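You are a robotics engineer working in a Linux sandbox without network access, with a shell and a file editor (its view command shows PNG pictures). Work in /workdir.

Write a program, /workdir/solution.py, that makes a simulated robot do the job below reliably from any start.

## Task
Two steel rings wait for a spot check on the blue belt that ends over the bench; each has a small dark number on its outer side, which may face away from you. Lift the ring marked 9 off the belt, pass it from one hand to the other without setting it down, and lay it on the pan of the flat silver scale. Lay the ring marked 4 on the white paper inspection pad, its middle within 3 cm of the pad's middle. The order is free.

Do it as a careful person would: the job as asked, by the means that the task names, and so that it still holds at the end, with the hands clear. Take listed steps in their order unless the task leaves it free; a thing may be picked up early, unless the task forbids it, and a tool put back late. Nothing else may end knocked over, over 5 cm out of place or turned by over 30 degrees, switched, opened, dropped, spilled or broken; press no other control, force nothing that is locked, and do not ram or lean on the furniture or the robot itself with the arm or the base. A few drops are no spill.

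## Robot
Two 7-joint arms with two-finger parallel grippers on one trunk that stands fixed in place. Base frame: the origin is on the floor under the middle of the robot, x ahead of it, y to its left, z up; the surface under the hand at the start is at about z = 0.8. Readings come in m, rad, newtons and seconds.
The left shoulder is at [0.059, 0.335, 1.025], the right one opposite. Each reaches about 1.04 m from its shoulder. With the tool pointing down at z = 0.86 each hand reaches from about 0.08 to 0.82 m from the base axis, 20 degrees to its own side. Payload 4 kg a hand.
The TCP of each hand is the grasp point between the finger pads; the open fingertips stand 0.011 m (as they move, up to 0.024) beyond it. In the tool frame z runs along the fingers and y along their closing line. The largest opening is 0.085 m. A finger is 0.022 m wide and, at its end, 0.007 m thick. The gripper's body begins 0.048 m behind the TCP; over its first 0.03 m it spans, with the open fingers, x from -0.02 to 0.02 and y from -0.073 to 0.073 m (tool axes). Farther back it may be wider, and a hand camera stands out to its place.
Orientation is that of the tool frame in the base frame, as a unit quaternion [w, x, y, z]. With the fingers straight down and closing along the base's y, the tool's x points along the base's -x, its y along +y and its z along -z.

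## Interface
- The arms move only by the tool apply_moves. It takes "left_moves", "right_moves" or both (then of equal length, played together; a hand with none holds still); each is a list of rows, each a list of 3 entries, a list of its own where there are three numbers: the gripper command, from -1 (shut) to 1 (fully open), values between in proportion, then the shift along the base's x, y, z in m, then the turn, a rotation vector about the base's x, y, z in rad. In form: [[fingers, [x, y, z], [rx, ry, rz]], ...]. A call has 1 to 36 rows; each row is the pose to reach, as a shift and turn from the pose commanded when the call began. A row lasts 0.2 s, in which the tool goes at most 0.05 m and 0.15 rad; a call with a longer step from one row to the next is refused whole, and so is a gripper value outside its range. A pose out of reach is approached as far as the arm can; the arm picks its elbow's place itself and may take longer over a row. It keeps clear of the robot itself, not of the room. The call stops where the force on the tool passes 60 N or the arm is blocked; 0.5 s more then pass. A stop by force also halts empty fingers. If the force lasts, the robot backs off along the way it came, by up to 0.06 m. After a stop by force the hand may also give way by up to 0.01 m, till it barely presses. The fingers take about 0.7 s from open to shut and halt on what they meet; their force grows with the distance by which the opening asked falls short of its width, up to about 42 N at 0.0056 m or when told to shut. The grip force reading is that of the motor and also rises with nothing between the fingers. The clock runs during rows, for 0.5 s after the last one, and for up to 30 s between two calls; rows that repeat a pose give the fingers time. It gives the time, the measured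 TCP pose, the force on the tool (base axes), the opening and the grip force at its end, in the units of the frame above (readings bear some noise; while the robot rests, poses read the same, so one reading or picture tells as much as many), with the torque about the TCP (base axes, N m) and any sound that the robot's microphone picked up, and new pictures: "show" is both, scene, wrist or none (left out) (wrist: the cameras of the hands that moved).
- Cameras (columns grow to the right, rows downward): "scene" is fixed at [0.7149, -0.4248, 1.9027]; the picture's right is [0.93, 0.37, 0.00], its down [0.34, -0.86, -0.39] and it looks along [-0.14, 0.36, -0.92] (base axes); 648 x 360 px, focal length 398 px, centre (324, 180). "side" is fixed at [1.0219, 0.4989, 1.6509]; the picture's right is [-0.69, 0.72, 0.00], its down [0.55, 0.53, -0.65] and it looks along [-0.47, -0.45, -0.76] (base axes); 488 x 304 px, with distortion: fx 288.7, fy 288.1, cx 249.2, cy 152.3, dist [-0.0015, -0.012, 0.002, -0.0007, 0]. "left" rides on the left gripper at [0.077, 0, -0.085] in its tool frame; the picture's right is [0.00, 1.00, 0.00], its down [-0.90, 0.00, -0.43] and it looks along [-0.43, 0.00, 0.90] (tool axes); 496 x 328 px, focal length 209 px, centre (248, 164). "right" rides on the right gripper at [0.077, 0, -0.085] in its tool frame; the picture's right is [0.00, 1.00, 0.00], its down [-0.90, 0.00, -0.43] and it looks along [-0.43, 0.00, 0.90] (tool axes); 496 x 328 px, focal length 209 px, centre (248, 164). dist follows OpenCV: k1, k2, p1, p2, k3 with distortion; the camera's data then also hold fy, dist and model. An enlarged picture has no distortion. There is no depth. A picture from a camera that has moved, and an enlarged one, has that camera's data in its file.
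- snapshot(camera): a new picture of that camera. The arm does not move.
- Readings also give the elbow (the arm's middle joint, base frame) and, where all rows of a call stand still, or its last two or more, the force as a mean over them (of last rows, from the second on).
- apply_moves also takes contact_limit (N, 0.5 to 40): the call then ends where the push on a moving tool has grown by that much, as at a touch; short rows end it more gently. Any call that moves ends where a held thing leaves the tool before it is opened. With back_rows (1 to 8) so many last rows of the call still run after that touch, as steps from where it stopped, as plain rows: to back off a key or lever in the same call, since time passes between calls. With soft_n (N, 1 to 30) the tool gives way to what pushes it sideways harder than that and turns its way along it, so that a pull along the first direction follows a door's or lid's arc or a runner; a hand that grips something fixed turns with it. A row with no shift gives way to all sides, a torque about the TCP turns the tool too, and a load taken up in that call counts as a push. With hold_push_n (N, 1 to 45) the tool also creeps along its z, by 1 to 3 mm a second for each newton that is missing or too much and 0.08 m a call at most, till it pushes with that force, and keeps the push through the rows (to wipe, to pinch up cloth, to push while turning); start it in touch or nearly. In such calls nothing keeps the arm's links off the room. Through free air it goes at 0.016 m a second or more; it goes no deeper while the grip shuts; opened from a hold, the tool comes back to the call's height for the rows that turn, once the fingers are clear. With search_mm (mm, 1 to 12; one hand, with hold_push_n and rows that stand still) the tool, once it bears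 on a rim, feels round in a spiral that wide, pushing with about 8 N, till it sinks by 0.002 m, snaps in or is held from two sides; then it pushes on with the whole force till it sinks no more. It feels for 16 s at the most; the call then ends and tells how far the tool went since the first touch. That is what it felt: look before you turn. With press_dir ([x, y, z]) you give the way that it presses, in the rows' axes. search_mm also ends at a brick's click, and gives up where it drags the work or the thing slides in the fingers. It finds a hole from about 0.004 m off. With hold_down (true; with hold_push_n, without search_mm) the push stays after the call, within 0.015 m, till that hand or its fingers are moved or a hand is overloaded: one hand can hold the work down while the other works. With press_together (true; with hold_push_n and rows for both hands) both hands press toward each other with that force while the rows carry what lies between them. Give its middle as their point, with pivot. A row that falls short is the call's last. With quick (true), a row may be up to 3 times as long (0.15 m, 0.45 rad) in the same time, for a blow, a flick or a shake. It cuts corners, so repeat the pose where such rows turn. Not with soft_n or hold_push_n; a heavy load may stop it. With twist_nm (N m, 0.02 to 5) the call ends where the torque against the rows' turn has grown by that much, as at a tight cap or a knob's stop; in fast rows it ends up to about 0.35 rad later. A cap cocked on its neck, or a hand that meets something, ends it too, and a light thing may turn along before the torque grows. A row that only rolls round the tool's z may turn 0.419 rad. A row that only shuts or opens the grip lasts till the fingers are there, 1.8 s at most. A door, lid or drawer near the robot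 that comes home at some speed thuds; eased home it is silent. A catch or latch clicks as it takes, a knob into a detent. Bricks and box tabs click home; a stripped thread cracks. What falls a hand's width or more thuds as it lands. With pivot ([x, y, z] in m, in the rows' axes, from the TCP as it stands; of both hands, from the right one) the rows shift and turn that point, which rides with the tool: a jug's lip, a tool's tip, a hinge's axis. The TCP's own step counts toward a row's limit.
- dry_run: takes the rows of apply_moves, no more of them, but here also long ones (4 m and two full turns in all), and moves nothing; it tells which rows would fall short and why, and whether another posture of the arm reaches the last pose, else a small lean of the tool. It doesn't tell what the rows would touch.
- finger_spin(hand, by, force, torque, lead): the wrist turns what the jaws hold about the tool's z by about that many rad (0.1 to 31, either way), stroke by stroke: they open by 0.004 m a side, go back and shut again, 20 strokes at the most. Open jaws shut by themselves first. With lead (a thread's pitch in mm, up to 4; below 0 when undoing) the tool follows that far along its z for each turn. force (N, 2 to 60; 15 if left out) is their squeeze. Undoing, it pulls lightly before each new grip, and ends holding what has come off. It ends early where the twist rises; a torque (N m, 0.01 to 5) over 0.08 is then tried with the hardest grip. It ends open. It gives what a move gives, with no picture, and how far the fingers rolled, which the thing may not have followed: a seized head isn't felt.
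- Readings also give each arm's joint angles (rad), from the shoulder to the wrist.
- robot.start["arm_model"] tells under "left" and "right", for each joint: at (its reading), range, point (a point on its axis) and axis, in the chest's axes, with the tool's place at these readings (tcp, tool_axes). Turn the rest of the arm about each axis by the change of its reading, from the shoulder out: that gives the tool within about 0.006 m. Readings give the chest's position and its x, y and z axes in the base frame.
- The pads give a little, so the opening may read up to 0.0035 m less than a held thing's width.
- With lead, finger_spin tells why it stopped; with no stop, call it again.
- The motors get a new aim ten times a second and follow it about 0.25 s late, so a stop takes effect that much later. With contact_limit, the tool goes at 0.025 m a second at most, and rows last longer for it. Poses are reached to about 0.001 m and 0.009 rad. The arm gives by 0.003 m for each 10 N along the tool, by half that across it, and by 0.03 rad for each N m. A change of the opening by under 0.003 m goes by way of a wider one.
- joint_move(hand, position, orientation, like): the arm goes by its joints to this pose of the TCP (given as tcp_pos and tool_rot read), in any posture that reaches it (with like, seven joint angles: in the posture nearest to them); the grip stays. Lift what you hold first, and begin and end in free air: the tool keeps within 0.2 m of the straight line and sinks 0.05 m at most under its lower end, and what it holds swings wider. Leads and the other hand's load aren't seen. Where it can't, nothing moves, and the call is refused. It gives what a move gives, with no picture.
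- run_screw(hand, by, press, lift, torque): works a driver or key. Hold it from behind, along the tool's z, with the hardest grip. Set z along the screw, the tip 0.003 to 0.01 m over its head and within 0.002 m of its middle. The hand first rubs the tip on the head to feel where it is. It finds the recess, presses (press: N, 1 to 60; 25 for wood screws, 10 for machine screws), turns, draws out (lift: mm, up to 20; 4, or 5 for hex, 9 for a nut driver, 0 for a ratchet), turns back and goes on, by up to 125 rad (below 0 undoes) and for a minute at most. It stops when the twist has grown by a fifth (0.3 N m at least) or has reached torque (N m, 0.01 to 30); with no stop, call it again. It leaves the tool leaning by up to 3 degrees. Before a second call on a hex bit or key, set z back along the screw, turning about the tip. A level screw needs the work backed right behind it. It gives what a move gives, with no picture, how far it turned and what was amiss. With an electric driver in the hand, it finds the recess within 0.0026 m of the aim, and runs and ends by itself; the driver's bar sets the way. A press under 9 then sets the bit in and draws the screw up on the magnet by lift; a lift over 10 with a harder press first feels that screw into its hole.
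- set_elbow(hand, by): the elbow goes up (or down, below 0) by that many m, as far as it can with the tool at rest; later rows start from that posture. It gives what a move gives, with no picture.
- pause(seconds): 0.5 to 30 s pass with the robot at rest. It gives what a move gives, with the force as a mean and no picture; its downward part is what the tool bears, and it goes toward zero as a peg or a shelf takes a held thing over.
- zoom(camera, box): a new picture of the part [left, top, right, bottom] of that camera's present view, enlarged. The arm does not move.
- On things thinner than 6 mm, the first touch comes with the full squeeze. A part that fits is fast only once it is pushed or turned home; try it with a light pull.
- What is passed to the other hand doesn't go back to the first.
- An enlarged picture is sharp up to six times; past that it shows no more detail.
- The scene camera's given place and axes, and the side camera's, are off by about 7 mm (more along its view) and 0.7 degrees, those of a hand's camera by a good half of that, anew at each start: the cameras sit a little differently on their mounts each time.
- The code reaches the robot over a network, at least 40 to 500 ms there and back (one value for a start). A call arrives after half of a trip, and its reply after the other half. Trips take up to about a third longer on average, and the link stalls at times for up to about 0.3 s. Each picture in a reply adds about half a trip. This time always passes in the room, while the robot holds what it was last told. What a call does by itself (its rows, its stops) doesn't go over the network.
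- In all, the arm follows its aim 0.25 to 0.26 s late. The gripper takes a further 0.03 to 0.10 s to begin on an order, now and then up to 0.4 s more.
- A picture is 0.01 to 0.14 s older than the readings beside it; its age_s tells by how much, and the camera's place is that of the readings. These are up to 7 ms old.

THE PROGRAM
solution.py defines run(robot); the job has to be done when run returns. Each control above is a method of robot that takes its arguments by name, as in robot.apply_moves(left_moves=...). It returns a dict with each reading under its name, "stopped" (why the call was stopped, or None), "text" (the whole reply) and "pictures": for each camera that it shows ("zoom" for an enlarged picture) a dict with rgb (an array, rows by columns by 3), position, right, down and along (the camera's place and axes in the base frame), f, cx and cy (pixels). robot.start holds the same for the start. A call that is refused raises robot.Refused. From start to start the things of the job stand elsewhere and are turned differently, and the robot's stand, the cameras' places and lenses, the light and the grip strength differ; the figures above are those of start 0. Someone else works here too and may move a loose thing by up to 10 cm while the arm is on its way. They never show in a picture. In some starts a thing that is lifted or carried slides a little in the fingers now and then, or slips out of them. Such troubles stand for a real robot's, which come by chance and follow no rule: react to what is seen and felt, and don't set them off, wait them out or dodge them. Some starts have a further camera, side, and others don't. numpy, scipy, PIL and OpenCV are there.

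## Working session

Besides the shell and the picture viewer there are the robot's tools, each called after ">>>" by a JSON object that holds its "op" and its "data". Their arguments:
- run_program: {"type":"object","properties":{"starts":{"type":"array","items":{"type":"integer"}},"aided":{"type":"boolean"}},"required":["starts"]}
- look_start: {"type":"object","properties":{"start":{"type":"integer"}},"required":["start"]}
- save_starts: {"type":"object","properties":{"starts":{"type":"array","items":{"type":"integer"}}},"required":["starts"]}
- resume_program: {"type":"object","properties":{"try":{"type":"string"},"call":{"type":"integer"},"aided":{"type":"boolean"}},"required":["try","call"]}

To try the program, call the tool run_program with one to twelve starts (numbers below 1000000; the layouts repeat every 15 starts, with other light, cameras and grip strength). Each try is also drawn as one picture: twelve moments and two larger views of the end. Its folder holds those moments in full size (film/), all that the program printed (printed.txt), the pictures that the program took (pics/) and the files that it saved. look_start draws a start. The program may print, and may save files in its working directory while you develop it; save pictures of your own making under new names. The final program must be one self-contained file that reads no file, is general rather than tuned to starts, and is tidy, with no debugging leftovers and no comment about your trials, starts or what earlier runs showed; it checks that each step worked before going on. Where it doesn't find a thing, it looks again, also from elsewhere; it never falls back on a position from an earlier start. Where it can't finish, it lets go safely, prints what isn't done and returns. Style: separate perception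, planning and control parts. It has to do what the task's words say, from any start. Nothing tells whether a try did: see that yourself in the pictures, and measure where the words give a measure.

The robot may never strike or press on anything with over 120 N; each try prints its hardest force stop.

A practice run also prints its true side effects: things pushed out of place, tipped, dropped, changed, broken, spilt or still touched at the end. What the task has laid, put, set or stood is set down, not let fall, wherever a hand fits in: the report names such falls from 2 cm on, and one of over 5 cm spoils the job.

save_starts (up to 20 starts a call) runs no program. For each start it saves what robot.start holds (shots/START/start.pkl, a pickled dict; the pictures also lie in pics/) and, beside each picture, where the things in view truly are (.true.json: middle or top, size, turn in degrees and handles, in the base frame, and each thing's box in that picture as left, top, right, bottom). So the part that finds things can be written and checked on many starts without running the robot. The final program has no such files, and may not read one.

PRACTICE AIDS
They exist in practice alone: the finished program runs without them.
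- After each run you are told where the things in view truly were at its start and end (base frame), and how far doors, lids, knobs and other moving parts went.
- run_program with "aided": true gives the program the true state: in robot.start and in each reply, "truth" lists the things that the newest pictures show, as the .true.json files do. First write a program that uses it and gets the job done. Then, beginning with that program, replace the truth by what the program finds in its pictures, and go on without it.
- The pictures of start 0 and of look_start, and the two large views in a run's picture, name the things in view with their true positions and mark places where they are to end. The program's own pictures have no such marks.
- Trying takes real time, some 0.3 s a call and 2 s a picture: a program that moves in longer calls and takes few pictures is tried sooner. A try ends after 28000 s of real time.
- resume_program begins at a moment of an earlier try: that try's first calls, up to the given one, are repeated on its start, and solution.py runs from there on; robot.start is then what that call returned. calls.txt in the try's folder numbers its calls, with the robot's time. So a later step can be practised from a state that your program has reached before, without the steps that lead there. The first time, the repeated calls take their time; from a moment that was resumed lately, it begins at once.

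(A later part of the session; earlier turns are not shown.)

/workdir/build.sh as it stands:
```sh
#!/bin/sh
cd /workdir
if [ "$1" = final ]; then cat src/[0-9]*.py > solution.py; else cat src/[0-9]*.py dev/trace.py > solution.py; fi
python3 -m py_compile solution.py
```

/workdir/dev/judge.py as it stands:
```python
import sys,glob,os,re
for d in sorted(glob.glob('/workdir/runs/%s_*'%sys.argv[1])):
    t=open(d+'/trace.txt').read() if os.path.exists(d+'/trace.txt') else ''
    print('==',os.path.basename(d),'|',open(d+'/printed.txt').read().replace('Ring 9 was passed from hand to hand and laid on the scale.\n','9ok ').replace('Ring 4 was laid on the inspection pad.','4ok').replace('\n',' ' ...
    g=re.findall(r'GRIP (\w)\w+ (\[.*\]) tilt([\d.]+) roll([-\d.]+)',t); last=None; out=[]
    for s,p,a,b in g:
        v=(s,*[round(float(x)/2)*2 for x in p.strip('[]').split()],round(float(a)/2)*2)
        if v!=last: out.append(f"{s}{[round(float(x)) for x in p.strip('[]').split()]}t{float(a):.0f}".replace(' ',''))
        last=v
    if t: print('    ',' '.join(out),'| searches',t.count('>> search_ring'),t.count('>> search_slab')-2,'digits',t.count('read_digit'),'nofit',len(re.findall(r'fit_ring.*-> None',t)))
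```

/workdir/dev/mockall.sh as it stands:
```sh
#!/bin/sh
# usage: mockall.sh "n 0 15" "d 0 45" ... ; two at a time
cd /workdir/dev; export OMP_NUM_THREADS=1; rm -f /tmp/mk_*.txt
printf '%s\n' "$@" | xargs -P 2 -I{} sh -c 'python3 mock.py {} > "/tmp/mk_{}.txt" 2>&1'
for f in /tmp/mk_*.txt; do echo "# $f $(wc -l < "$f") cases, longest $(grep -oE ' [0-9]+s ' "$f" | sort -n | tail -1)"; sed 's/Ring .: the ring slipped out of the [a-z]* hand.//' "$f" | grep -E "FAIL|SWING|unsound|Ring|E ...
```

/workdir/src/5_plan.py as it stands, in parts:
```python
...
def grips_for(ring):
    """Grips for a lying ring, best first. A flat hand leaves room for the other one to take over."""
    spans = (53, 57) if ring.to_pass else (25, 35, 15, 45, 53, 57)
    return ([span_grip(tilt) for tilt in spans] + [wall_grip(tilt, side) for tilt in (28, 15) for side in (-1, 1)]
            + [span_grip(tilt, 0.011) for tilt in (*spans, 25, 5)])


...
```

```bash
cd /workdir; sed -i 's/for tilt in (\*spans, 25, 5)\])/for tilt in (*spans, 25, 5, 61, 65)])/' src/5_plan.py; grep -n "61, 65" src/5_plan.py; dev/mockall.sh "n 0 15" "md 0 30"; ./build.sh
```

```text
157:            + [span_grip(tilt, 0.011) for tilt in (*spans, 25, 5, 61, 65)])
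# /tmp/mk_md 0 30.txt 30 cases, longest  16s 
2 2 OK  carried 2.45 rows 421 edge 0.12 zmax 1.23 apart 0.03 7s ['drop left [ 0.09 -0.    0.01]', 'SWING WITH RING']  
14 14 OK  carried 2.11 rows 437 edge 0.12 zmax 0.94 apart 0.10 8s ['drop left [ 0.04 -0.02  0.01]', 'wall pick']  
3 18 OK  carried 2.14 rows 411 edge 0.14 zmax 0.94 apart 0.11 16s ['drop left [-0.05 -0.14 -0.07]', 'wall pick']  
5 20 OK  carried 2.36 rows 426 edge 0.10 zmax 0.93 apart 0.11 10s ['drop left [-0.08  0.01 -0.07]', 'wall pick']  
# /tmp/mk_n 0 15.txt 15 cases, longest  6s 
```

>>> {"op": "run_program", "data": {"starts": [40,41,42,43,44,45,46,47,48,49,50,51]}}

```text
start 40: the program ran to its end; ended at 180 s after 116 calls; force stops 0; side effects: none; picture: runs/017_start40/film.png
truly, at the start (base frame, m): steel ring middle [0.815, 0.298, 0.893], turned 152.0 degrees; bench scale pan top [0.408, -0.32, 0.818], turned -90.0 degrees; steel ring middle [0.655, 0.291, 0.893], turned -43.0 degrees; inspection pad middle [0.506, 0.045, 0.804], turned 25.0 degrees; height gauge lever middle [0.648, -0.193, 0.938], turned to -0.0 degrees (shut 0.0, open 60.0); bench scale middle [0.39, -0.32, 0.809], turned -90.0 degrees; gauge platen middle [0.65, -0.15, 0.838], slid to -0.0 (shut 0.0, open 0.055)
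truly, at the end (base frame, m): steel ring middle [0.406, -0.325, 0.831], turned 97.0 degrees; bench scale pan top [0.408, -0.32, 0.818], turned -90.0 degrees; steel ring middle [0.505, 0.046, 0.822], turned -135.0 degrees; inspection pad middle [0.506, 0.045, 0.804], turned 25.0 degrees; bench scale middle [0.39, -0.32, 0.809], turned -90.0 degrees; bench scale tare button middle [0.304, -0.375, 0.819], slid to -0.0 (shut 0.0, open 0.002); height gauge lever middle [0.648, -0.193, 0.938], turned to -0.0 degrees (shut 0.0, open 60.0); rubber stamp middle [0.67, -0.295, 0.839], turned -90.0 degrees; nail brush middle [0.7, -0.41, 0.817], turned -88.0 degrees; air valve middle [0.592, -0.65, 0.86], turned to 0.0 degrees (shut 0.0, open 90.0); gauge platen middle [0.65, -0.15, 0.838], slid to -0.0 (shut 0.0, open 0.055); height gauge middle [0.67, -0.15, 0.905], turned -90.0 degrees; sponge middle [0.675, -0.535, 0.816]; mastering button middle [0.775, -0.35, 0.864], slid to -0.0 (shut 0.0, open 0.004)
truly, parts that move: height gauge lever turns from 0 (shut) to 60 (open) degrees: -0 at the start, -0 to -0 on the way, -0 at the end; gauge platen slides from 0 (shut) to 55 (open) mm: -0 at the start, -0 to -0 on the way, -0 at the end; bench scale tare button slides from 0 (shut) to 2 (open) mm: -0 at the start, -0 to -0 on the way, -0 at the end; air valve turns from 0 (shut) to 90 (open) degrees: 0 at the start, 0 to 0 on the way, 0 at the end; mastering button slides from 0 (shut) to 4 (open) mm: -0 at the start, -0 to -0 on the way, -0 at the end; demagnetiser pulse button slides from 0 (shut) to 4 (open) mm: -0 at the start, -0 to -0 on the way, -0 at the end; demagnetiser switch turns from 0 (shut) to 60 (open) degrees: 0 at the start, 0 to 0 on the way, 0 at the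 end; height gauge zero button slides from 0 (shut) to 4 (open) mm: -0 at the start, -0 to -0 on the way, -0 at the end
Ring 4: the ring slipped out of the left hand.
Ring 9 was passed from hand to hand and laid on the scale.
Ring 4 was laid on the inspection pad.

start 41: the program ran to its end; ended at 196 s after 111 calls; force stops 0; side effects: none; picture: runs/017_start41/film.png
truly, at the start (base frame, m): steel ring middle [0.828, 0.277, 0.893], turned -116.0 degrees; bench scale pan top [0.408, -0.32, 0.818], turned -90.0 degrees; steel ring middle [0.557, 0.291, 0.893], turned -155.0 degrees; inspection pad middle [0.495, -0.063, 0.804], turned -78.0 degrees; height gauge lever middle [0.648, -0.193, 0.938], turned to -0.0 degrees (shut 0.0, open 60.0); bench scale middle [0.39, -0.32, 0.809], turned -90.0 degrees; bench scale tare button middle [0.304, -0.375, 0.819], slid to -0.0 (shut 0.0, open 0.002); gauge platen middle [0.65, -0.15, 0.838], slid to -0.0 (shut 0.0, open 0.055); height gauge middle [0.67, -0.15, 0.905], turned -90.0 degrees
truly, at the end (base frame, m): steel ring middle [0.41, -0.321, 0.831], turned -174.0 degrees; bench scale pan top [0.408, -0.32, 0.818], turned -90.0 degrees; steel ring middle [0.494, -0.061, 0.822], turned 59.0 degrees; inspection pad middle [0.495, -0.063, 0.804], turned -78.0 degrees; bench scale middle [0.39, -0.32, 0.809], turned -90.0 degrees; bench scale tare button middle [0.304, -0.375, 0.819], slid to -0.0 (shut 0.0, open 0.002); height gauge lever middle [0.648, -0.193, 0.938], turned to -0.0 degrees (shut 0.0, open 60.0); rubber stamp middle [0.67, -0.295, 0.839], turned -90.0 degrees; nail brush middle [0.7, -0.41, 0.817], turned -88.0 degrees; air valve middle [0.592, -0.65,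 0.86], turned to 0.0 degrees (shut 0.0, open 90.0); gauge platen middle [0.65, -0.15, 0.838], slid to -0.0 (shut 0.0, open 0.055); height gauge middle [0.67, -0.15, 0.905], turned -90.0 degrees; sponge middle [0.675, -0.535, 0.816]
truly, parts that move: height gauge lever turns from 0 (shut) to 60 (open) degrees: -0 at the start, -0 to -0 on the way, -0 at the end; bench scale tare button slides from 0 (shut) to 2 (open) mm: -0 at the start, -0 to -0 on the way, -0 at the end; gauge platen slides from 0 (shut) to 55 (open) mm: -0 at the start, -0 to -0 on the way, -0 at the end; air valve turns from 0 (shut) to 90 (open) degrees: 0 at the start, 0 to 0 on the way, 0 at the end; height gauge zero button slides from 0 (shut) to 4 (open) mm: -0 at the start, -0 to -0 on the way, -0 at the end; ramp roller turns from 0 (shut) to 360 (open) degrees: 0 at the start, 0 to 0 on the way, 0 at the end; ramp roller turns from 0 (shut) to 360 (open) degrees: 0 at the start, 0 to 0 on the way, 0 at the end; ramp roller turns from 0 (shut) to 360 (open) degrees: 0 at the start, 0 to 0 on the way, 0 at the end
Ring 4: the ring slipped out of the left hand.
Ring 9 was passed from hand to hand and laid on the scale.
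Ring 4 was laid on the inspection pad.

start 42: the program ran to its end; ended at 209 s after 130 calls; force stops 0; side effects: none; picture: runs/017_start42/film.png
truly, at the start (base frame, m): steel ring middle [0.985, 0.273, 0.893], turned -158.0 degrees; bench scale pan top [0.408, -0.32, 0.818], turned -90.0 degrees; steel ring middle [0.702, 0.315, 0.893], turned -105.0 degrees; inspection pad middle [0.5, -0.087, 0.804], turned 106.0 degrees; height gauge lever middle [0.648, -0.193, 0.938], turned to -0.0 degrees (shut 0.0, open 60.0); gauge platen middle [0.65, -0.15, 0.838], slid to -0.0 (shut 0.0, open 0.055); height gauge middle [0.67, -0.15, 0.905], turned -90.0 degrees; bench scale middle [0.39, -0.32, 0.809], turned -90.0 degrees; rubber stamp middle [0.67, -0.295, 0.839], turned -90.0 degrees; height gauge zero button middle [0.735, -0.105, 0.839], slid to -0.0 (shut 0.0, open 0.004); bench scale tare button middle [0.304, -0.375, 0.819], slid to -0.0 (shut 0.0, open 0.002)
truly, at the end (base frame, m): steel ring middle [0.41, -0.32, 0.831], turned 128.0 degrees; bench scale pan top [0.408, -0.32, 0.818], turned -90.0 degrees; steel ring middle [0.499, -0.089, 0.822], turned 175.0 degrees; inspection pad middle [0.5, -0.087, 0.804], turned 106.0 degrees; bench scale middle [0.39, -0.32, 0.809], turned -90.0 degrees; bench scale tare button middle [0.304, -0.375, 0.819], slid to -0.0 (shut 0.0, open 0.002); height gauge lever middle [0.648, -0.193, 0.938], turned to -0.0 degrees (shut 0.0, open 60.0); rubber stamp middle [0.67, -0.295, 0.839], turned -90.0 degrees; nail brush middle [0.7, -0.41, 0.817], turned -88.0 degrees; air valve middle [0.592, -0.65, 0.86], turned to 0.0 degrees (shut 0.0, open 90.0); gauge platen middle [0.65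, -0.15, 0.838], slid to -0.0 (shut 0.0, open 0.055); sponge middle [0.675, -0.535, 0.816]; height gauge middle [0.67, -0.15, 0.905], turned -90.0 degrees; mastering button middle [0.775, -0.35, 0.864], slid to -0.0 (shut 0.0, open 0.004)
truly, parts that move: height gauge lever turns from 0 (shut) to 60 (open) degrees: -0 at the start, -0 to -0 on the way, -0 at the end; gauge platen slides from 0 (shut) to 55 (open) mm: -0 at the start, -0 to -0 on the way, -0 at the end; height gauge zero button slides from 0 (shut) to 4 (open) mm: -0 at the start, -0 to -0 on the way, -0 at the end; bench scale tare button slides from 0 (shut) to 2 (open) mm: -0 at the start, -0 to -0 on the way, -0 at the end; air valve turns from 0 (shut) to 90 (open) degrees: 0 at the start, 0 to 0 on the way, 0 at the end; mastering button slides from 0 (shut) to 4 (open) mm: -0 at the start, -0 to -0 on the way, -0 at the end; ramp roller turns from 0 (shut) to 360 (open) degrees: 0 at the start, 0 to 0 on the way, 0 at the end; ramp roller turns from 0 (shut) to 360 (open) degrees: 0 at the start, 0 to 0 on the way, 0 at the end
Ring 4: the ring slipped out of the left hand.
Ring 9: the ring slipped out of the left hand.
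Ring 9 was passed from hand to hand and laid on the scale.
Ring 4 was laid on the inspection pad.

start 43: the program ran to its end; ended at 178 s after 92 calls; force stops 0; side effects: none; picture: runs/017_start43/film.png
truly, at the start (base frame, m): steel ring middle [0.951, 0.326, 0.893], turned -77.0 degrees; bench scale pan top [0.408, -0.27, 0.818], turned -90.0 degrees; steel ring middle [0.763, 0.334, 0.893], turned -162.0 degrees; inspection pad middle [0.452, 0.226, 0.804], turned -107.0 degrees; height gauge lever middle [0.648, -0.143, 0.938], turned to -0.0 degrees (shut 0.0, open 60.0); bench scale middle [0.39, -0.27, 0.809], turned -90.0 degrees; gauge platen middle [0.65, -0.1, 0.838], slid to -0.0 (shut 0.0, open 0.055); height gauge middle [0.67, -0.1, 0.905], turned -90.0 degrees; bench scale tare button middle [0.304, -0.325, 0.819], slid to -0.0 (shut 0.0, open 0.002); height gauge zero button middle [0.735, -0.055, 0.839], slid to -0.0 (shut 0.0, open 0.004); rubber stamp middle [0.67, -0.245, 0.839], turned -90.0 degrees
truly, at the end (base frame, m): steel ring middle [0.411, -0.269, 0.831], turned -137.0 degrees; bench scale pan top [0.408, -0.27, 0.818], turned -90.0 degrees; steel ring middle [0.451, 0.226, 0.822], turned 168.0 degrees; inspection pad middle [0.452, 0.226, 0.804], turned -107.0 degrees; bench scale tare button middle [0.304, -0.325, 0.819], slid to -0.0 (shut 0.0, open 0.002); bench scale middle [0.39, -0.27, 0.809], turned -90.0 degrees; height gauge lever middle [0.648, -0.143, 0.938], turned to -0.0 degrees (shut 0.0, open 60.0); rubber stamp middle [0.67, -0.245, 0.839], turned -90.0 degrees; nail brush middle [0.7, -0.36, 0.817], turned -88.0 degrees; sponge middle [0.675, -0.485, 0.816]; belt speed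 dial middle [0.775, -0.415, 0.87], turned to 60.0 degrees (shut 0.0, open 120.0)
truly, parts that move: height gauge lever turns from 0 (shut) to 60 (open) degrees: -0 at the start, -0 to -0 on the way, -0 at the end; gauge platen slides from 0 (shut) to 55 (open) mm: -0 at the start, -0 to -0 on the way, -0 at the end; bench scale tare button slides from 0 (shut) to 2 (open) mm: -0 at the start, -0 to -0 on the way, -0 at the end; height gauge zero button slides from 0 (shut) to 4 (open) mm: -0 at the start, -0 to -0 on the way, -0 at the end; belt speed dial turns from 0 (shut) to 120 (open) degrees: 60 at the start, 60 to 60 on the way, 60 at the end; reset button slides from 0 (shut) to 4 (open) mm: -0 at the start, -0 to -0 on the way, -0 at the end; ramp roller turns from 0 (shut) to 360 (open) degrees: 0 at the start, 0 to 0 on the way, 0 at the end; ramp roller turns from 0 (shut) to 360 (open) degrees: 0 at the start, 0 to 0 on the way, 0 at the end
Ring 9 was passed from hand to hand and laid on the scale.
Ring 4 was laid on the inspection pad.

start 44: the program ran to its end; ended at 201 s after 108 calls; force stops 0; side effects: none; picture: runs/017_start44/film.png
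truly, at the start (base frame, m): steel ring middle [0.866, 0.252, 0.893], turned -118.0 degrees; bench scale pan top [0.408, -0.37, 0.818], turned -90.0 degrees; steel ring middle [0.566, 0.26, 0.893], turned -66.0 degrees; inspection pad middle [0.366, 0.033, 0.804], turned -127.0 degrees; height gauge lever middle [0.648, -0.243, 0.938], turned to -0.0 degrees (shut 0.0, open 60.0); bench scale middle [0.39, -0.37, 0.809], turned -90.0 degrees; gauge platen middle [0.65, -0.2, 0.838], slid to -0.0 (shut 0.0, open 0.055)
truly, at the end (base frame, m): steel ring middle [0.41, -0.371, 0.831], turned -176.0 degrees; bench scale pan top [0.408, -0.37, 0.818], turned -90.0 degrees; steel ring middle [0.367, 0.031, 0.822], turned -116.0 degrees; inspection pad middle [0.366, 0.033, 0.804], turned -127.0 degrees; bench scale middle [0.39, -0.37, 0.809], turned -90.0 degrees; height gauge lever middle [0.648, -0.243, 0.938], turned to -0.0 degrees (shut 0.0, open 60.0); bench scale tare button middle [0.304, -0.425, 0.819], slid to -0.0 (shut 0.0, open 0.002); rubber stamp middle [0.67, -0.345, 0.839], turned -90.0 degrees; gauge platen middle [0.65, -0.2, 0.838], slid to -0.0 (shut 0.0, open 0.055); height gauge middle [0.67, -0.2, 0.905], turned -90.0 degrees; nail brush middle [0.7, -0.46, 0.817], turned -88.0 degrees
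truly, parts that move: height gauge lever turns from 0 (shut) to 60 (open) degrees: -0 at the start, -0 to -0 on the way, -0 at the end; gauge platen slides from 0 (shut) to 55 (open) mm: -0 at the start, -0 to -0 on the way, -0 at the end; bench scale tare button slides from 0 (shut) to 2 (open) mm: -0 at the start, -0 to -0 on the way, -0 at the end; gauge start button slides from 0 (shut) to 4 (open) mm: -0 at the start, -0 to -0 on the way, -0 at the end; height gauge zero button slides from 0 (shut) to 4 (open) mm: -0 at the start, -0 to -0 on the way, -0 at the end; tool drawer slides from 0 (shut) to 360 (open) mm: 0 at the start, 0 to 0 on the way, 0 at the end; ramp roller turns from 0 (shut) to 360 (open) degrees: 0 at the start, 0 to 0 on the way, 0 at the end; ramp roller turns from 0 (shut) to 360 (open) degrees: 0 at the start, 0 to 0 on the way, 0 at the end
Ring 9: the ring slipped out of the right hand.
Ring 9 was passed from hand to hand and laid on the scale.
Ring 4 was laid on the inspection pad.

start 45: the program ran to its end; ended at 183 s after 101 calls; force stops 0; side effects: none; picture: runs/017_start45/film.png
truly, at the start (base frame, m): steel ring middle [0.928, 0.261, 0.893], turned -81.0 degrees; bench scale pan top [0.458, -0.37, 0.818], turned -90.0 degrees; steel ring middle [0.781, 0.258, 0.893], turned 109.0 degrees; inspection pad middle [0.37, -0.036, 0.804], turned -40.0 degrees; height gauge lever middle [0.698, -0.243, 0.938], turned to -0.0 degrees (shut 0.0, open 60.0); bench scale middle [0.44, -0.37, 0.809], turned -90.0 degrees
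truly, at the end (base frame, m): steel ring middle [0.456, -0.374, 0.831], turned -141.0 degrees; bench scale pan top [0.458, -0.37, 0.818], turned -90.0 degrees; steel ring middle [0.369, -0.034, 0.822], turned 28.0 degrees; inspection pad middle [0.37, -0.036, 0.804], turned -40.0 degrees; bench scale middle [0.44, -0.37, 0.809], turned -90.0 degrees; bench scale tare button middle [0.354, -0.425, 0.819], slid to -0.0 (shut 0.0, open 0.002); height gauge lever middle [0.698, -0.243, 0.938], turned to -0.0 degrees (shut 0.0, open 60.0); rubber stamp middle [0.72, -0.345, 0.839], turned -90.0 degrees; gauge platen middle [0.7, -0.2, 0.838], slid to -0.0 (shut 0.0, open 0.055)
truly, parts that move: height gauge lever turns from 0 (shut) to 60 (open) degrees: -0 at the start, -0 to -0 on the way, -0 at the end; bench scale tare button slides from 0 (shut) to 2 (open) mm: -0 at the start, -0 to -0 on the way, -0 at the end; gauge platen slides from 0 (shut) to 55 (open) mm: -0 at the start, -0 to -0 on the way, -0 at the end; ramp roller turns from 0 (shut) to 360 (open) degrees: 0 at the start, 0 to 0 on the way, 0 at the end; ramp roller turns from 0 (shut) to 360 (open) degrees: 0 at the start, 0 to 0 on the way, 0 at the end; ramp roller turns from 0 (shut) to 360 (open) degrees: 0 at the start, 0 to 0 on the way, 0 at the end; ramp roller turns from 0 (shut) to 360 (open) degrees: 0 at the start, 0 to 0 on the way, 0 at the end; ramp roller turns from 0 (shut) to 360 (open) degrees: 0 at the start, 0 to 0 on the way, 0 at the end
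Ring 9 was passed from hand to hand and laid on the scale.
Ring 4 was laid on the inspection pad.

start 46: the program ran to its end; ended at 166 s after 97 calls; force stops 0; side effects: none; picture: runs/017_start46/film.png
truly, at the start (base frame, m): steel ring middle [0.824, 0.277, 0.893], turned 160.0 degrees; bench scale pan top [0.408, -0.32, 0.818], turned -90.0 degrees; steel ring middle [0.686, 0.303, 0.893], turned 140.0 degrees; inspection pad middle [0.493, -0.103, 0.804], turned 103.0 degrees; height gauge lever middle [0.648, -0.193, 0.938], turned to -0.0 degrees (shut 0.0, open 60.0); bench scale middle [0.39, -0.32, 0.809], turned -90.0 degrees
truly, at the end (base frame, m): steel ring middle [0.41, -0.325, 0.831], turned 100.0 degrees; bench scale pan top [0.408, -0.32, 0.818], turned -90.0 degrees; steel ring middle [0.494, -0.103, 0.822], turned 60.0 degrees; inspection pad middle [0.493, -0.103, 0.804], turned 103.0 degrees; bench scale middle [0.39, -0.32, 0.809], turned -90.0 degrees; bench scale tare button middle [0.304, -0.375, 0.819], slid to -0.0 (shut 0.0, open 0.002); height gauge lever middle [0.648, -0.193, 0.938], turned to -0.0 degrees (shut 0.0, open 60.0); rubber stamp middle [0.67, -0.295, 0.839], turned -90.0 degrees; nail brush middle [0.7, -0.41, 0.817], turned -88.0 degrees; gauge platen middle [0.65, -0.15, 0.838], slid to -0.0 (shut 0.0, open 0.055); height gauge middle [0.67, -0.15, 0.905], turned -90.0 degrees; sponge middle [0.675, -0.535, 0.816]
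truly, parts that move: height gauge lever turns from 0 (shut) to 60 (open) degrees: -0 at the start, -0 to -0 on the way, -0 at the end; bench scale tare button slides from 0 (shut) to 2 (open) mm: -0 at the start, -0 to -0 on the way, -0 at the end; air valve turns from 0 (shut) to 90 (open) degrees: 0 at the start, 0 to 0 on the way, 0 at the end; gauge platen slides from 0 (shut) to 55 (open) mm: -0 at the start, -0 to -0 on the way, -0 at the end; demagnetiser pulse button slides from 0 (shut) to 4 (open) mm: -0 at the start, -0 to -0 on the way, -0 at the end; demagnetiser switch turns from 0 (shut) to 60 (open) degrees: 0 at the start, 0 to 0 on the way, 0 at the end; ramp roller turns from 0 (shut) to 360 (open) degrees: 0 at the start, 0 to 0 on the way, 0 at the end; ramp roller turns from 0 (shut) to 360 (open) degrees: 0 at the start, 0 to 0 on the way, 0 at the end
Ring 9 was passed from hand to hand and laid on the scale.
Ring 4 was laid on the inspection pad.

start 47: the program ran to its end; ended at 197 s after 97 calls; force stops 0; side effects: none; picture: runs/017_start47/film.png
truly, at the start (base frame, m): steel ring middle [0.881, 0.269, 0.893], turned -174.0 degrees; bench scale pan top [0.408, -0.32, 0.818], turned -90.0 degrees; steel ring middle [0.677, 0.304, 0.893], turned 60.0 degrees; inspection pad middle [0.494, 0.093, 0.804], turned -21.0 degrees; height gauge lever middle [0.648, -0.193, 0.938], turned to -0.0 degrees (shut 0.0, open 60.0); gauge platen middle [0.65, -0.15, 0.838], slid to -0.0 (shut 0.0, open 0.055); height gauge middle [0.67, -0.15, 0.905], turned -90.0 degrees; bench scale middle [0.39, -0.32, 0.809], turned -90.0 degrees; rubber stamp middle [0.67, -0.295, 0.839], turned -90.0 degrees; bench scale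 tare button middle [0.304, -0.375, 0.819], slid to -0.0 (shut 0.0, open 0.002); height gauge zero button middle [0.735, -0.105, 0.839], slid to -0.0 (shut 0.0, open 0.004); gauge start button middle [0.775, -0.295, 0.864], slid to -0.0 (shut 0.0, open 0.004)
truly, at the end (base frame, m): steel ring middle [0.409, -0.319, 0.831], turned 127.0 degrees; bench scale pan top [0.408, -0.32, 0.818], turned -90.0 degrees; steel ring middle [0.494, 0.092, 0.822], turned -20.0 degrees; inspection pad middle [0.494, 0.093, 0.804], turned -21.0 degrees; bench scale middle [0.39, -0.32, 0.809], turned -90.0 degrees; bench scale tare button middle [0.304, -0.375, 0.819], slid to -0.0 (shut 0.0, open 0.002); height gauge lever middle [0.648, -0.193, 0.938], turned to -0.0 degrees (shut 0.0, open 60.0); rubber stamp middle [0.67, -0.295, 0.839], turned -90.0 degrees; nail brush middle [0.7, -0.41, 0.817], turned -88.0 degrees; gauge platen middle [0.65, -0.15, 0.838], slid to -0.0 (shut 0.0, open 0.055); height gauge middle [0.67, -0.15, 0.905], turned -90.0 degrees; sponge middle [0.675, -0.535, 0.816]
truly, parts that move: height gauge lever turns from 0 (shut) to 60 (open) degrees: -0 at the start, -0 to -0 on the way, -0 at the end; gauge platen slides from 0 (shut) to 55 (open) mm: -0 at the start, -0 to -0 on the way, -0 at the end; bench scale tare button slides from 0 (shut) to 2 (open) mm: -0 at the start, -0 to -0 on the way, -0 at the end; height gauge zero button slides from 0 (shut) to 4 (open) mm: -0 at the start, -0 to -0 on the way, -0 at the end; gauge start button slides from 0 (shut) to 4 (open) mm: -0 at the start, -0 to -0 on the way, -0 at the end; mastering button slides from 0 (shut) to 4 (open) mm: -0 at the start, -0 to -0 on the way, -0 at the end; ramp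 roller turns from 0 (shut) to 360 (open) degrees: 0 at the start, 0 to 0 on the way, 0 at the end; ramp roller turns from 0 (shut) to 360 (open) degrees: 0 at the start, 0 to 0 on the way, 0 at the end
Ring 9 was passed from hand to hand and laid on the scale.
Ring 4 was laid on the inspection pad.

start 48: the program ran to its end; ended at 208 s after 94 calls; force stops 0; side effects: none; picture: runs/017_start48/film.png
truly, at the start (base frame, m): steel ring middle [0.834, 0.277, 0.893], turned 87.0 degrees; bench scale pan top [0.408, -0.32, 0.818], turned -90.0 degrees; steel ring middle [0.608, 0.289, 0.893], turned -14.0 degrees; inspection pad middle [0.493, 0.014, 0.804], turned -74.0 degrees; height gauge lever middle [0.648, -0.193, 0.938], turned to -0.0 degrees (shut 0.0, open 60.0); bench scale middle [0.39, -0.32, 0.809], turned -90.0 degrees; gauge platen middle [0.65, -0.15, 0.838], slid to -0.0 (shut 0.0, open 0.055); height gauge middle [0.67, -0.15, 0.905], turned -90.0 degrees
truly, at the end (base frame, m): steel ring middle [0.41, -0.321, 0.831], turned 30.0 degrees; bench scale pan top [0.408, -0.32, 0.818], turned -90.0 degrees; steel ring middle [0.491, 0.015, 0.822], turned -94.0 degrees; inspection pad middle [0.493, 0.014, 0.804], turned -74.0 degrees; bench scale middle [0.39, -0.32, 0.809], turned -90.0 degrees; bench scale tare button middle [0.304, -0.375, 0.819], slid to -0.0 (shut 0.0, open 0.002); height gauge lever middle [0.648, -0.193, 0.938], turned to -0.0 degrees (shut 0.0, open 60.0); rubber stamp middle [0.67, -0.295, 0.839], turned -90.0 degrees; nail brush middle [0.7, -0.41, 0.817], turned -88.0 degrees; air valve middle [0.592, -0.65, 0.86], turned to 0.0 degrees (shut 0.0, open 90.0); gauge platen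 middle [0.65, -0.15, 0.838], slid to -0.0 (shut 0.0, open 0.055); height gauge middle [0.67, -0.15, 0.905], turned -90.0 degrees; sponge middle [0.675, -0.535, 0.816]
truly, parts that move: height gauge lever turns from 0 (shut) to 60 (open) degrees: -0 at the start, -0 to -0 on the way, -0 at the end; gauge platen slides from 0 (shut) to 55 (open) mm: -0 at the start, -0 to -0 on the way, -0 at the end; bench scale tare button slides from 0 (shut) to 2 (open) mm: -0 at the start, -0 to -0 on the way, -0 at the end; air valve turns from 0 (shut) to 90 (open) degrees: 0 at the start, 0 to 0 on the way, 0 at the end; height gauge zero button slides from 0 (shut) to 4 (open) mm: -0 at the start, -0 to -0 on the way, -0 at the end; tool drawer slides from 0 (shut) to 360 (open) mm: 0 at the start, 0 to 0 on the way, 0 at the end; gauge start button slides from 0 (shut) to 4 (open) mm: -0 at the start, -0 to -0 on the way, -0 at the end; ramp roller turns from 0 (shut) to 360 (open) degrees: 0 at the start, 0 to 0 on the way, 0 at the end
Ring 9 was passed from hand to hand and laid on the scale.
Ring 4 was laid on the inspection pad.

start 49: the program ran to its end; ended at 197 s after 93 calls; force stops 0; side effects: none; picture: runs/017_start49/film.png
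truly, at the start (base frame, m): steel ring middle [0.959, 0.276, 0.893], turned 24.0 degrees; bench scale pan top [0.408, -0.32, 0.818], turned -90.0 degrees; steel ring middle [0.574, 0.306, 0.893], turned -135.0 degrees; inspection pad middle [0.454, 0.034, 0.804], turned 167.0 degrees; height gauge lever middle [0.648, -0.193, 0.938], turned to -0.0 degrees (shut 0.0, open 60.0); gauge platen middle [0.65, -0.15, 0.838], slid to -0.0 (shut 0.0, open 0.055); height gauge middle [0.67, -0.15, 0.905], turned -90.0 degrees; bench scale middle [0.39, -0.32, 0.809], turned -90.0 degrees; height gauge zero button middle [0.735, -0.105, 0.839], slid to -0.0 (shut 0.0, open 0.004); rubber stamp middle [0.67, -0.295, 0.839], turned -90.0 degrees; bench scale tare button middle [0.304, -0.375, 0.819], slid to -0.0 (shut 0.0, open 0.002)
truly, at the end (base frame, m): steel ring middle [0.41, -0.325, 0.831], turned -38.0 degrees; bench scale pan top [0.408, -0.32, 0.818], turned -90.0 degrees; steel ring middle [0.453, 0.034, 0.822], turned 164.0 degrees; inspection pad middle [0.454, 0.034, 0.804], turned 167.0 degrees; bench scale middle [0.39, -0.32, 0.809], turned -90.0 degrees; bench scale tare button middle [0.304, -0.375, 0.819], slid to -0.0 (shut 0.0, open 0.002); height gauge lever middle [0.648, -0.193, 0.938], turned to -0.0 degrees (shut 0.0, open 60.0); rubber stamp middle [0.67, -0.295, 0.839], turned -90.0 degrees; nail brush middle [0.7, -0.41, 0.817], turned -88.0 degrees; air valve middle [0.592, -0.65, 0.86], turned to 0.0 degrees (shut 0.0, open 90.0); gauge platen middle [0.65, -0.15, 0.838], slid to -0.0 (shut 0.0, open 0.055); height gauge middle [0.67, -0.15, 0.905], turned -90.0 degrees; sponge middle [0.675, -0.535, 0.816]; mastering button middle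 [0.775, -0.35, 0.864], slid to -0.0 (shut 0.0, open 0.004); reset button middle [0.775, -0.405, 0.864], slid to -0.0 (shut 0.0, open 0.004)
truly, parts that move: height gauge lever turns from 0 (shut) to 60 (open) degrees: -0 at the start, -0 to -0 on the way, -0 at the end; gauge platen slides from 0 (shut) to 55 (open) mm: -0 at the start, -0 to -0 on the way, -0 at the end; height gauge zero button slides from 0 (shut) to 4 (open) mm: -0 at the start, -0 to -0 on the way, -0 at the end; bench scale tare button slides from 0 (shut) to 2 (open) mm: -0 at the start, -0 to -0 on the way, -0 at the end; air valve turns from 0 (shut) to 90 (open) degrees: 0 at the start, 0 to 0 on the way, 0 at the end; mastering button slides from 0 (shut) to 4 (open) mm: -0 at the start, -0 to -0 on the way, -0 at the end; ramp roller turns from 0 (shut) to 360 (open) degrees: 0 at the start, 0 to 0 on the way, 0 at the end; ramp roller turns from 0 (shut) to 360 (open) degrees: 0 at the start, 0 to 0 on the way, 0 at the end
Ring 9 was passed from hand to hand and laid on the scale.
Ring 4 was laid on the inspection pad.

start 50: the program ran to its end; ended at 231 s after 110 calls; force stops 0; side effects: none; picture: runs/017_start50/film.png
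truly, at the start (base frame, m): steel ring middle [0.927, 0.31, 0.893], turned -47.0 degrees; bench scale pan top [0.408, -0.32, 0.818], turned -90.0 degrees; steel ring middle [0.813, 0.263, 0.893], turned -92.0 degrees; inspection pad middle [0.379, -0.035, 0.804], turned -178.0 degrees; height gauge lever middle [0.648, -0.193, 0.938], turned to -0.0 degrees (shut 0.0, open 60.0); bench scale middle [0.39, -0.32, 0.809], turned -90.0 degrees; bench scale tare button middle [0.304, -0.375, 0.819], slid to -0.0 (shut 0.0, open 0.002); gauge platen middle [0.65, -0.15, 0.838], slid to -0.0 (shut 0.0, open 0.055)
truly, at the end (base frame, m): steel ring middle [0.411, -0.322, 0.831], turned -108.0 degrees; bench scale pan top [0.408, -0.32, 0.818], turned -90.0 degrees; steel ring middle [0.379, -0.033, 0.822], turned -135.0 degrees; inspection pad middle [0.379, -0.035, 0.804], turned -178.0 degrees; bench scale middle [0.39, -0.32, 0.809], turned -90.0 degrees; bench scale tare button middle [0.304, -0.375, 0.819], slid to -0.0 (shut 0.0, open 0.002); height gauge lever middle [0.648, -0.193, 0.938], turned to -0.0 degrees (shut 0.0, open 60.0); rubber stamp middle [0.67, -0.295, 0.839], turned -90.0 degrees; nail brush middle [0.7, -0.41, 0.817], turned -88.0 degrees; air valve middle [0.592, -0.65, 0.86], turned to 0.0 degrees (shut 0.0, open 90.0); gauge platen middle [0.65, -0.15, 0.838], slid to -0.0 (shut 0.0, open 0.055); height gauge middle [0.67, -0.15, 0.905], turned -90.0 degrees; sponge middle [0.675, -0.535, 0.816]
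truly, parts that move: height gauge lever turns from 0 (shut) to 60 (open) degrees: -0 at the start, -0 to -0 on the way, -0 at the end; bench scale tare button slides from 0 (shut) to 2 (open) mm: -0 at the start, -0 to -0 on the way, -0 at the end; gauge platen slides from 0 (shut) to 55 (open) mm: -0 at the start, -0 to -0 on the way, -0 at the end; air valve turns from 0 (shut) to 90 (open) degrees: 0 at the start, 0 to 0 on the way, 0 at the end; mastering button slides from 0 (shut) to 4 (open) mm: -0 at the start, -0 to -0 on the way, -0 at the end; ramp roller turns from 0 (shut) to 360 (open) degrees: 0 at the start, 0 to 0 on the way, 0 at the end; ramp roller turns from 0 (shut) to 360 (open) degrees: 0 at the start, 0 to 0 on the way, 0 at the end; ramp roller turns from 0 (shut) to 360 (open) degrees: 0 at the start, 0 to 0 on the way, 0 at the end
Ring 4: the ring slipped out of the left hand.
Ring 9 was passed from hand to hand and laid on the scale.
Ring 4 was laid on the inspection pad.

start 51: the program ran to its end; ended at 172 s after 98 calls; force stops 0; side effects: none; picture: runs/017_start51/film.png
truly, at the start (base frame, m): steel ring middle [0.939, 0.355, 0.893], turned -171.0 degrees; bench scale pan top [0.458, -0.27, 0.818], turned -90.0 degrees; steel ring middle [0.721, 0.336, 0.893], turned -70.0 degrees; inspection pad middle [0.508, 0.033, 0.804], turned -18.0 degrees; height gauge lever middle [0.698, -0.143, 0.938], turned to -0.0 degrees (shut 0.0, open 60.0); bench scale middle [0.44, -0.27, 0.809], turned -90.0 degrees; bench scale tare button middle [0.354, -0.325, 0.819], slid to -0.0 (shut 0.0, open 0.002); gauge platen middle [0.7, -0.1, 0.838], slid to -0.0 (shut 0.0, open 0.055); height gauge middle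 [0.72, -0.1, 0.905], turned -90.0 degrees; rubber stamp middle [0.72, -0.245, 0.839], turned -90.0 degrees; height gauge zero button middle [0.785, -0.055, 0.839], slid to -0.0 (shut 0.0, open 0.004)
truly, at the end (base frame, m): steel ring middle [0.459, -0.271, 0.831], turned 129.0 degrees; bench scale pan top [0.458, -0.27, 0.818], turned -90.0 degrees; steel ring middle [0.508, 0.032, 0.822], turned -155.0 degrees; inspection pad middle [0.508, 0.033, 0.804], turned -18.0 degrees; bench scale tare button middle [0.354, -0.325, 0.819], slid to -0.0 (shut 0.0, open 0.002); bench scale middle [0.44, -0.27, 0.809], turned -90.0 degrees; height gauge lever middle [0.698, -0.143, 0.938], turned to -0.0 degrees (shut 0.0, open 60.0); air valve middle [0.642, -0.6, 0.86], turned to 0.0 degrees (shut 0.0, open 90.0)
truly, parts that move: height gauge lever turns from 0 (shut) to 60 (open) degrees: -0 at the start, -0 to -0 on the way, -0 at the end; bench scale tare button slides from 0 (shut) to 2 (open) mm: -0 at the start, -0 to -0 on the way, -0 at the end; gauge platen slides from 0 (shut) to 55 (open) mm: -0 at the start, -0 to -0 on the way, -0 at the end; height gauge zero button slides from 0 (shut) to 4 (open) mm: -0 at the start, -0 to -0 on the way, -0 at the end; air valve turns from 0 (shut) to 90 (open) degrees: 0 at the start, 0 to 0 on the way, 0 at the end; ramp roller turns from 0 (shut) to 360 (open) degrees: 0 at the start, 0 to 0 on the way, 0 at the end; ramp roller turns from 0 (shut) to 360 (open) degrees: 0 at the start, 0 to 0 on the way, 0 at the end; ramp roller turns from 0 (shut) to 360 (open) degrees: 0 at the start, 0 to 0 on the way, 0 at the end
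Ring 9 was passed from hand to hand and laid on the scale.
Ring 4 was laid on the inspection pad.
```

```bash
cd /workdir; python3 dev/judge.py 017 | cut -c1-220; grep -H "left the tool" runs/01[1367]_*/trace.txt | sed -E 's/runs.//; s/.trace.txt//; s/ err.*//' | cut -c1-90; grep -c " call  " runs/017_*/trace.txt | tr '\n' ' ' | sed 's/runs.017_start//g; s/.trace.txt//g'; grep -h "heard" runs/017_*/trace.txt | sed -E 's/err.*\[.(.*heard)/\1/' | cut -c1-160 | head
```

```text
== 017_start40 | Ring 4: the ring slipped out of the left hand. 9ok 4ok 
     l[-2,0,8]t24 l[-3,0,14]t52 r[-6,-33,17]t29 r[-5,-33,18]t26 r[-5,-33,18]t26 | searches 1 0 digits 8 nofit 0
== 017_start41 | Ring 4: the ring slipped out of the left hand. 9ok 4ok 
     l[-2,0,7]t25 l[-2,0,6]t25 l[-3,0,18]t52 r[-6,-33,18]t28 r[-6,-33,18]t27 | searches 2 0 digits 5 nofit 2
== 017_start42 | Ring 4: the ring slipped out of the left hand. Ring 9: the ring slipped out of the left hand. 9ok 4ok 
     l[-1,0,12]t25 l[0,0,18]t25 l[-3,0,7]t54 l[-4,0,8]t53 l[-3,0,8]t53 l[-3,0,8]t53 r[-6,-33,18]t27 r[-6,-33,18]t26 | searches 2 0 digits 6 nofit 0
== 017_start43 | 9ok 4ok 
     l[-3,0,6]t24 l[-3,0,6]t24 l[-4,0,8]t53 l[-4,0,8]t53 l[-4,0,8]t53 r[-7,-33,18]t28 r[-6,-33,20]t26 | searches 0 0 digits 6 nofit 0
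== 017_start44 | Ring 9: the ring slipped out of the right hand. 9ok 4ok 
     l[-5,1,6]t25 l[-6,0,12]t25 l[-4,0,8]t54 r[-6,-32,19]t28 r[-3,0,8]t25 | searches 1 0 digits 6 nofit 0
== 017_start45 | 9ok 4ok 
     l[-6,0,7]t25 l[-4,0,9]t53 r[-6,-33,18]t28 r[-6,-33,18]t28 | searches 1 0 digits 6 nofit 1
== 017_start46 | 9ok 4ok 
     l[-3,0,7]t25 l[-4,0,9]t53 r[-6,-33,18]t28 r[-6,-33,18]t28 r[-6,-33,18]t28 | searches 0 0 digits 8 nofit 0
== 017_start47 | 9ok 4ok 
     l[-2,0,7]t25 l[-3,0,9]t54 r[-6,-33,17]t28 r[-6,-33,17]t26 | searches 0 0 digits 6 nofit 0
== 017_start48 | 9ok 4ok 
     l[-2,0,10]t24 l[-5,0,7]t53 r[-6,-33,16]t26 | searches 0 0 digits 6 nofit 0
== 017_start49 | 9ok 4ok 
     l[-2,0,8]t25 l[-2,0,13]t52 r[-6,-33,16]t29 r[-6,-34,19]t25 r[-6,-34,21]t21 | searches 0 0 digits 6 nofit 0
== 017_start50 | Ring 4: the ring slipped out of the left hand. 9ok 4ok 
     l[-1,0,15]t26 l[-1,0,15]t26 l[-3,0,14]t53 r[-6,-33,17]t28 r[-6,-34,19]t27 | searches 2 0 digits 6 nofit 1
== 017_start51 | 9ok 4ok 
     l[-3,0,6]t24 l[-3,0,10]t25 l[-5,0,11]t54 l[-5,0,12]t53 l[-5,0,12]t53 r[-6,-33,19]t28 | searches 1 0 digits 6 nofit 1
011_start20:  L t92.6 rows24  [0.446 0.294 0.938] h-14 t53
011_start23:  L t43.5 rows16  [0.501 0.293 0.937] h-59 t25
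011_start23:  L t105.8 rows6  [0.862 0.297 0.935] h-0 t53
011_start27:  L t39.6 rows6  [0.697 0.315 0.937] h-0 t25
011_start27:  R t171.9 rows8  [ 0.438 -0.336  0.882] h70 t28
013_start23:  R t130.9 rows18  [ 0.442 -0.432  0.909] h60 t30
013_start24:  L t122.9 rows13  [0.413 0.144 0.865] h-80 t53
013_start24:  L t149.0 rows6  [0.416 0.183 0.855] h-80 t53
013_start27:  L t48.5 rows14  [0.519 0.036 0.892] h-76 t25
013_start27:  L t121.9 rows12  [0.409 0.082 0.871] h-80 t53
016_start6:  L t89.6 rows12  [0.46  0.184 0.866] h-78 t54
016_start6:  L t116.3 rows6  [0.489 0.313 0.856] h-50 t53
017_start40:  L t44.9 rows16  [0.453 0.29  0.938] h-33 t25
017_start41:  L t54.5 rows16  [0.546 0.018 0.889] h-79 t25
017_start42:  L t37.6 rows6  [0.699 0.314 0.936] h-0 t25
017_start42:  L t103.2 rows26  [0.449 0.291 0.938] h-49 t53
017_start44:  R t135.8 rows30  [ 0.405 -0.447  0.909] h70 t28
017_start50:  L t48.3 rows6  [0.808 0.263 0.936] h-0 t25
40:2 41:2 42:3 43:3 44:2 45:2 46:2 47:2 48:2 49:2 50:2 51:2   L t54.5 rows16  [0.546 0.018 0.889] h-79 t25 heard: thud']
```

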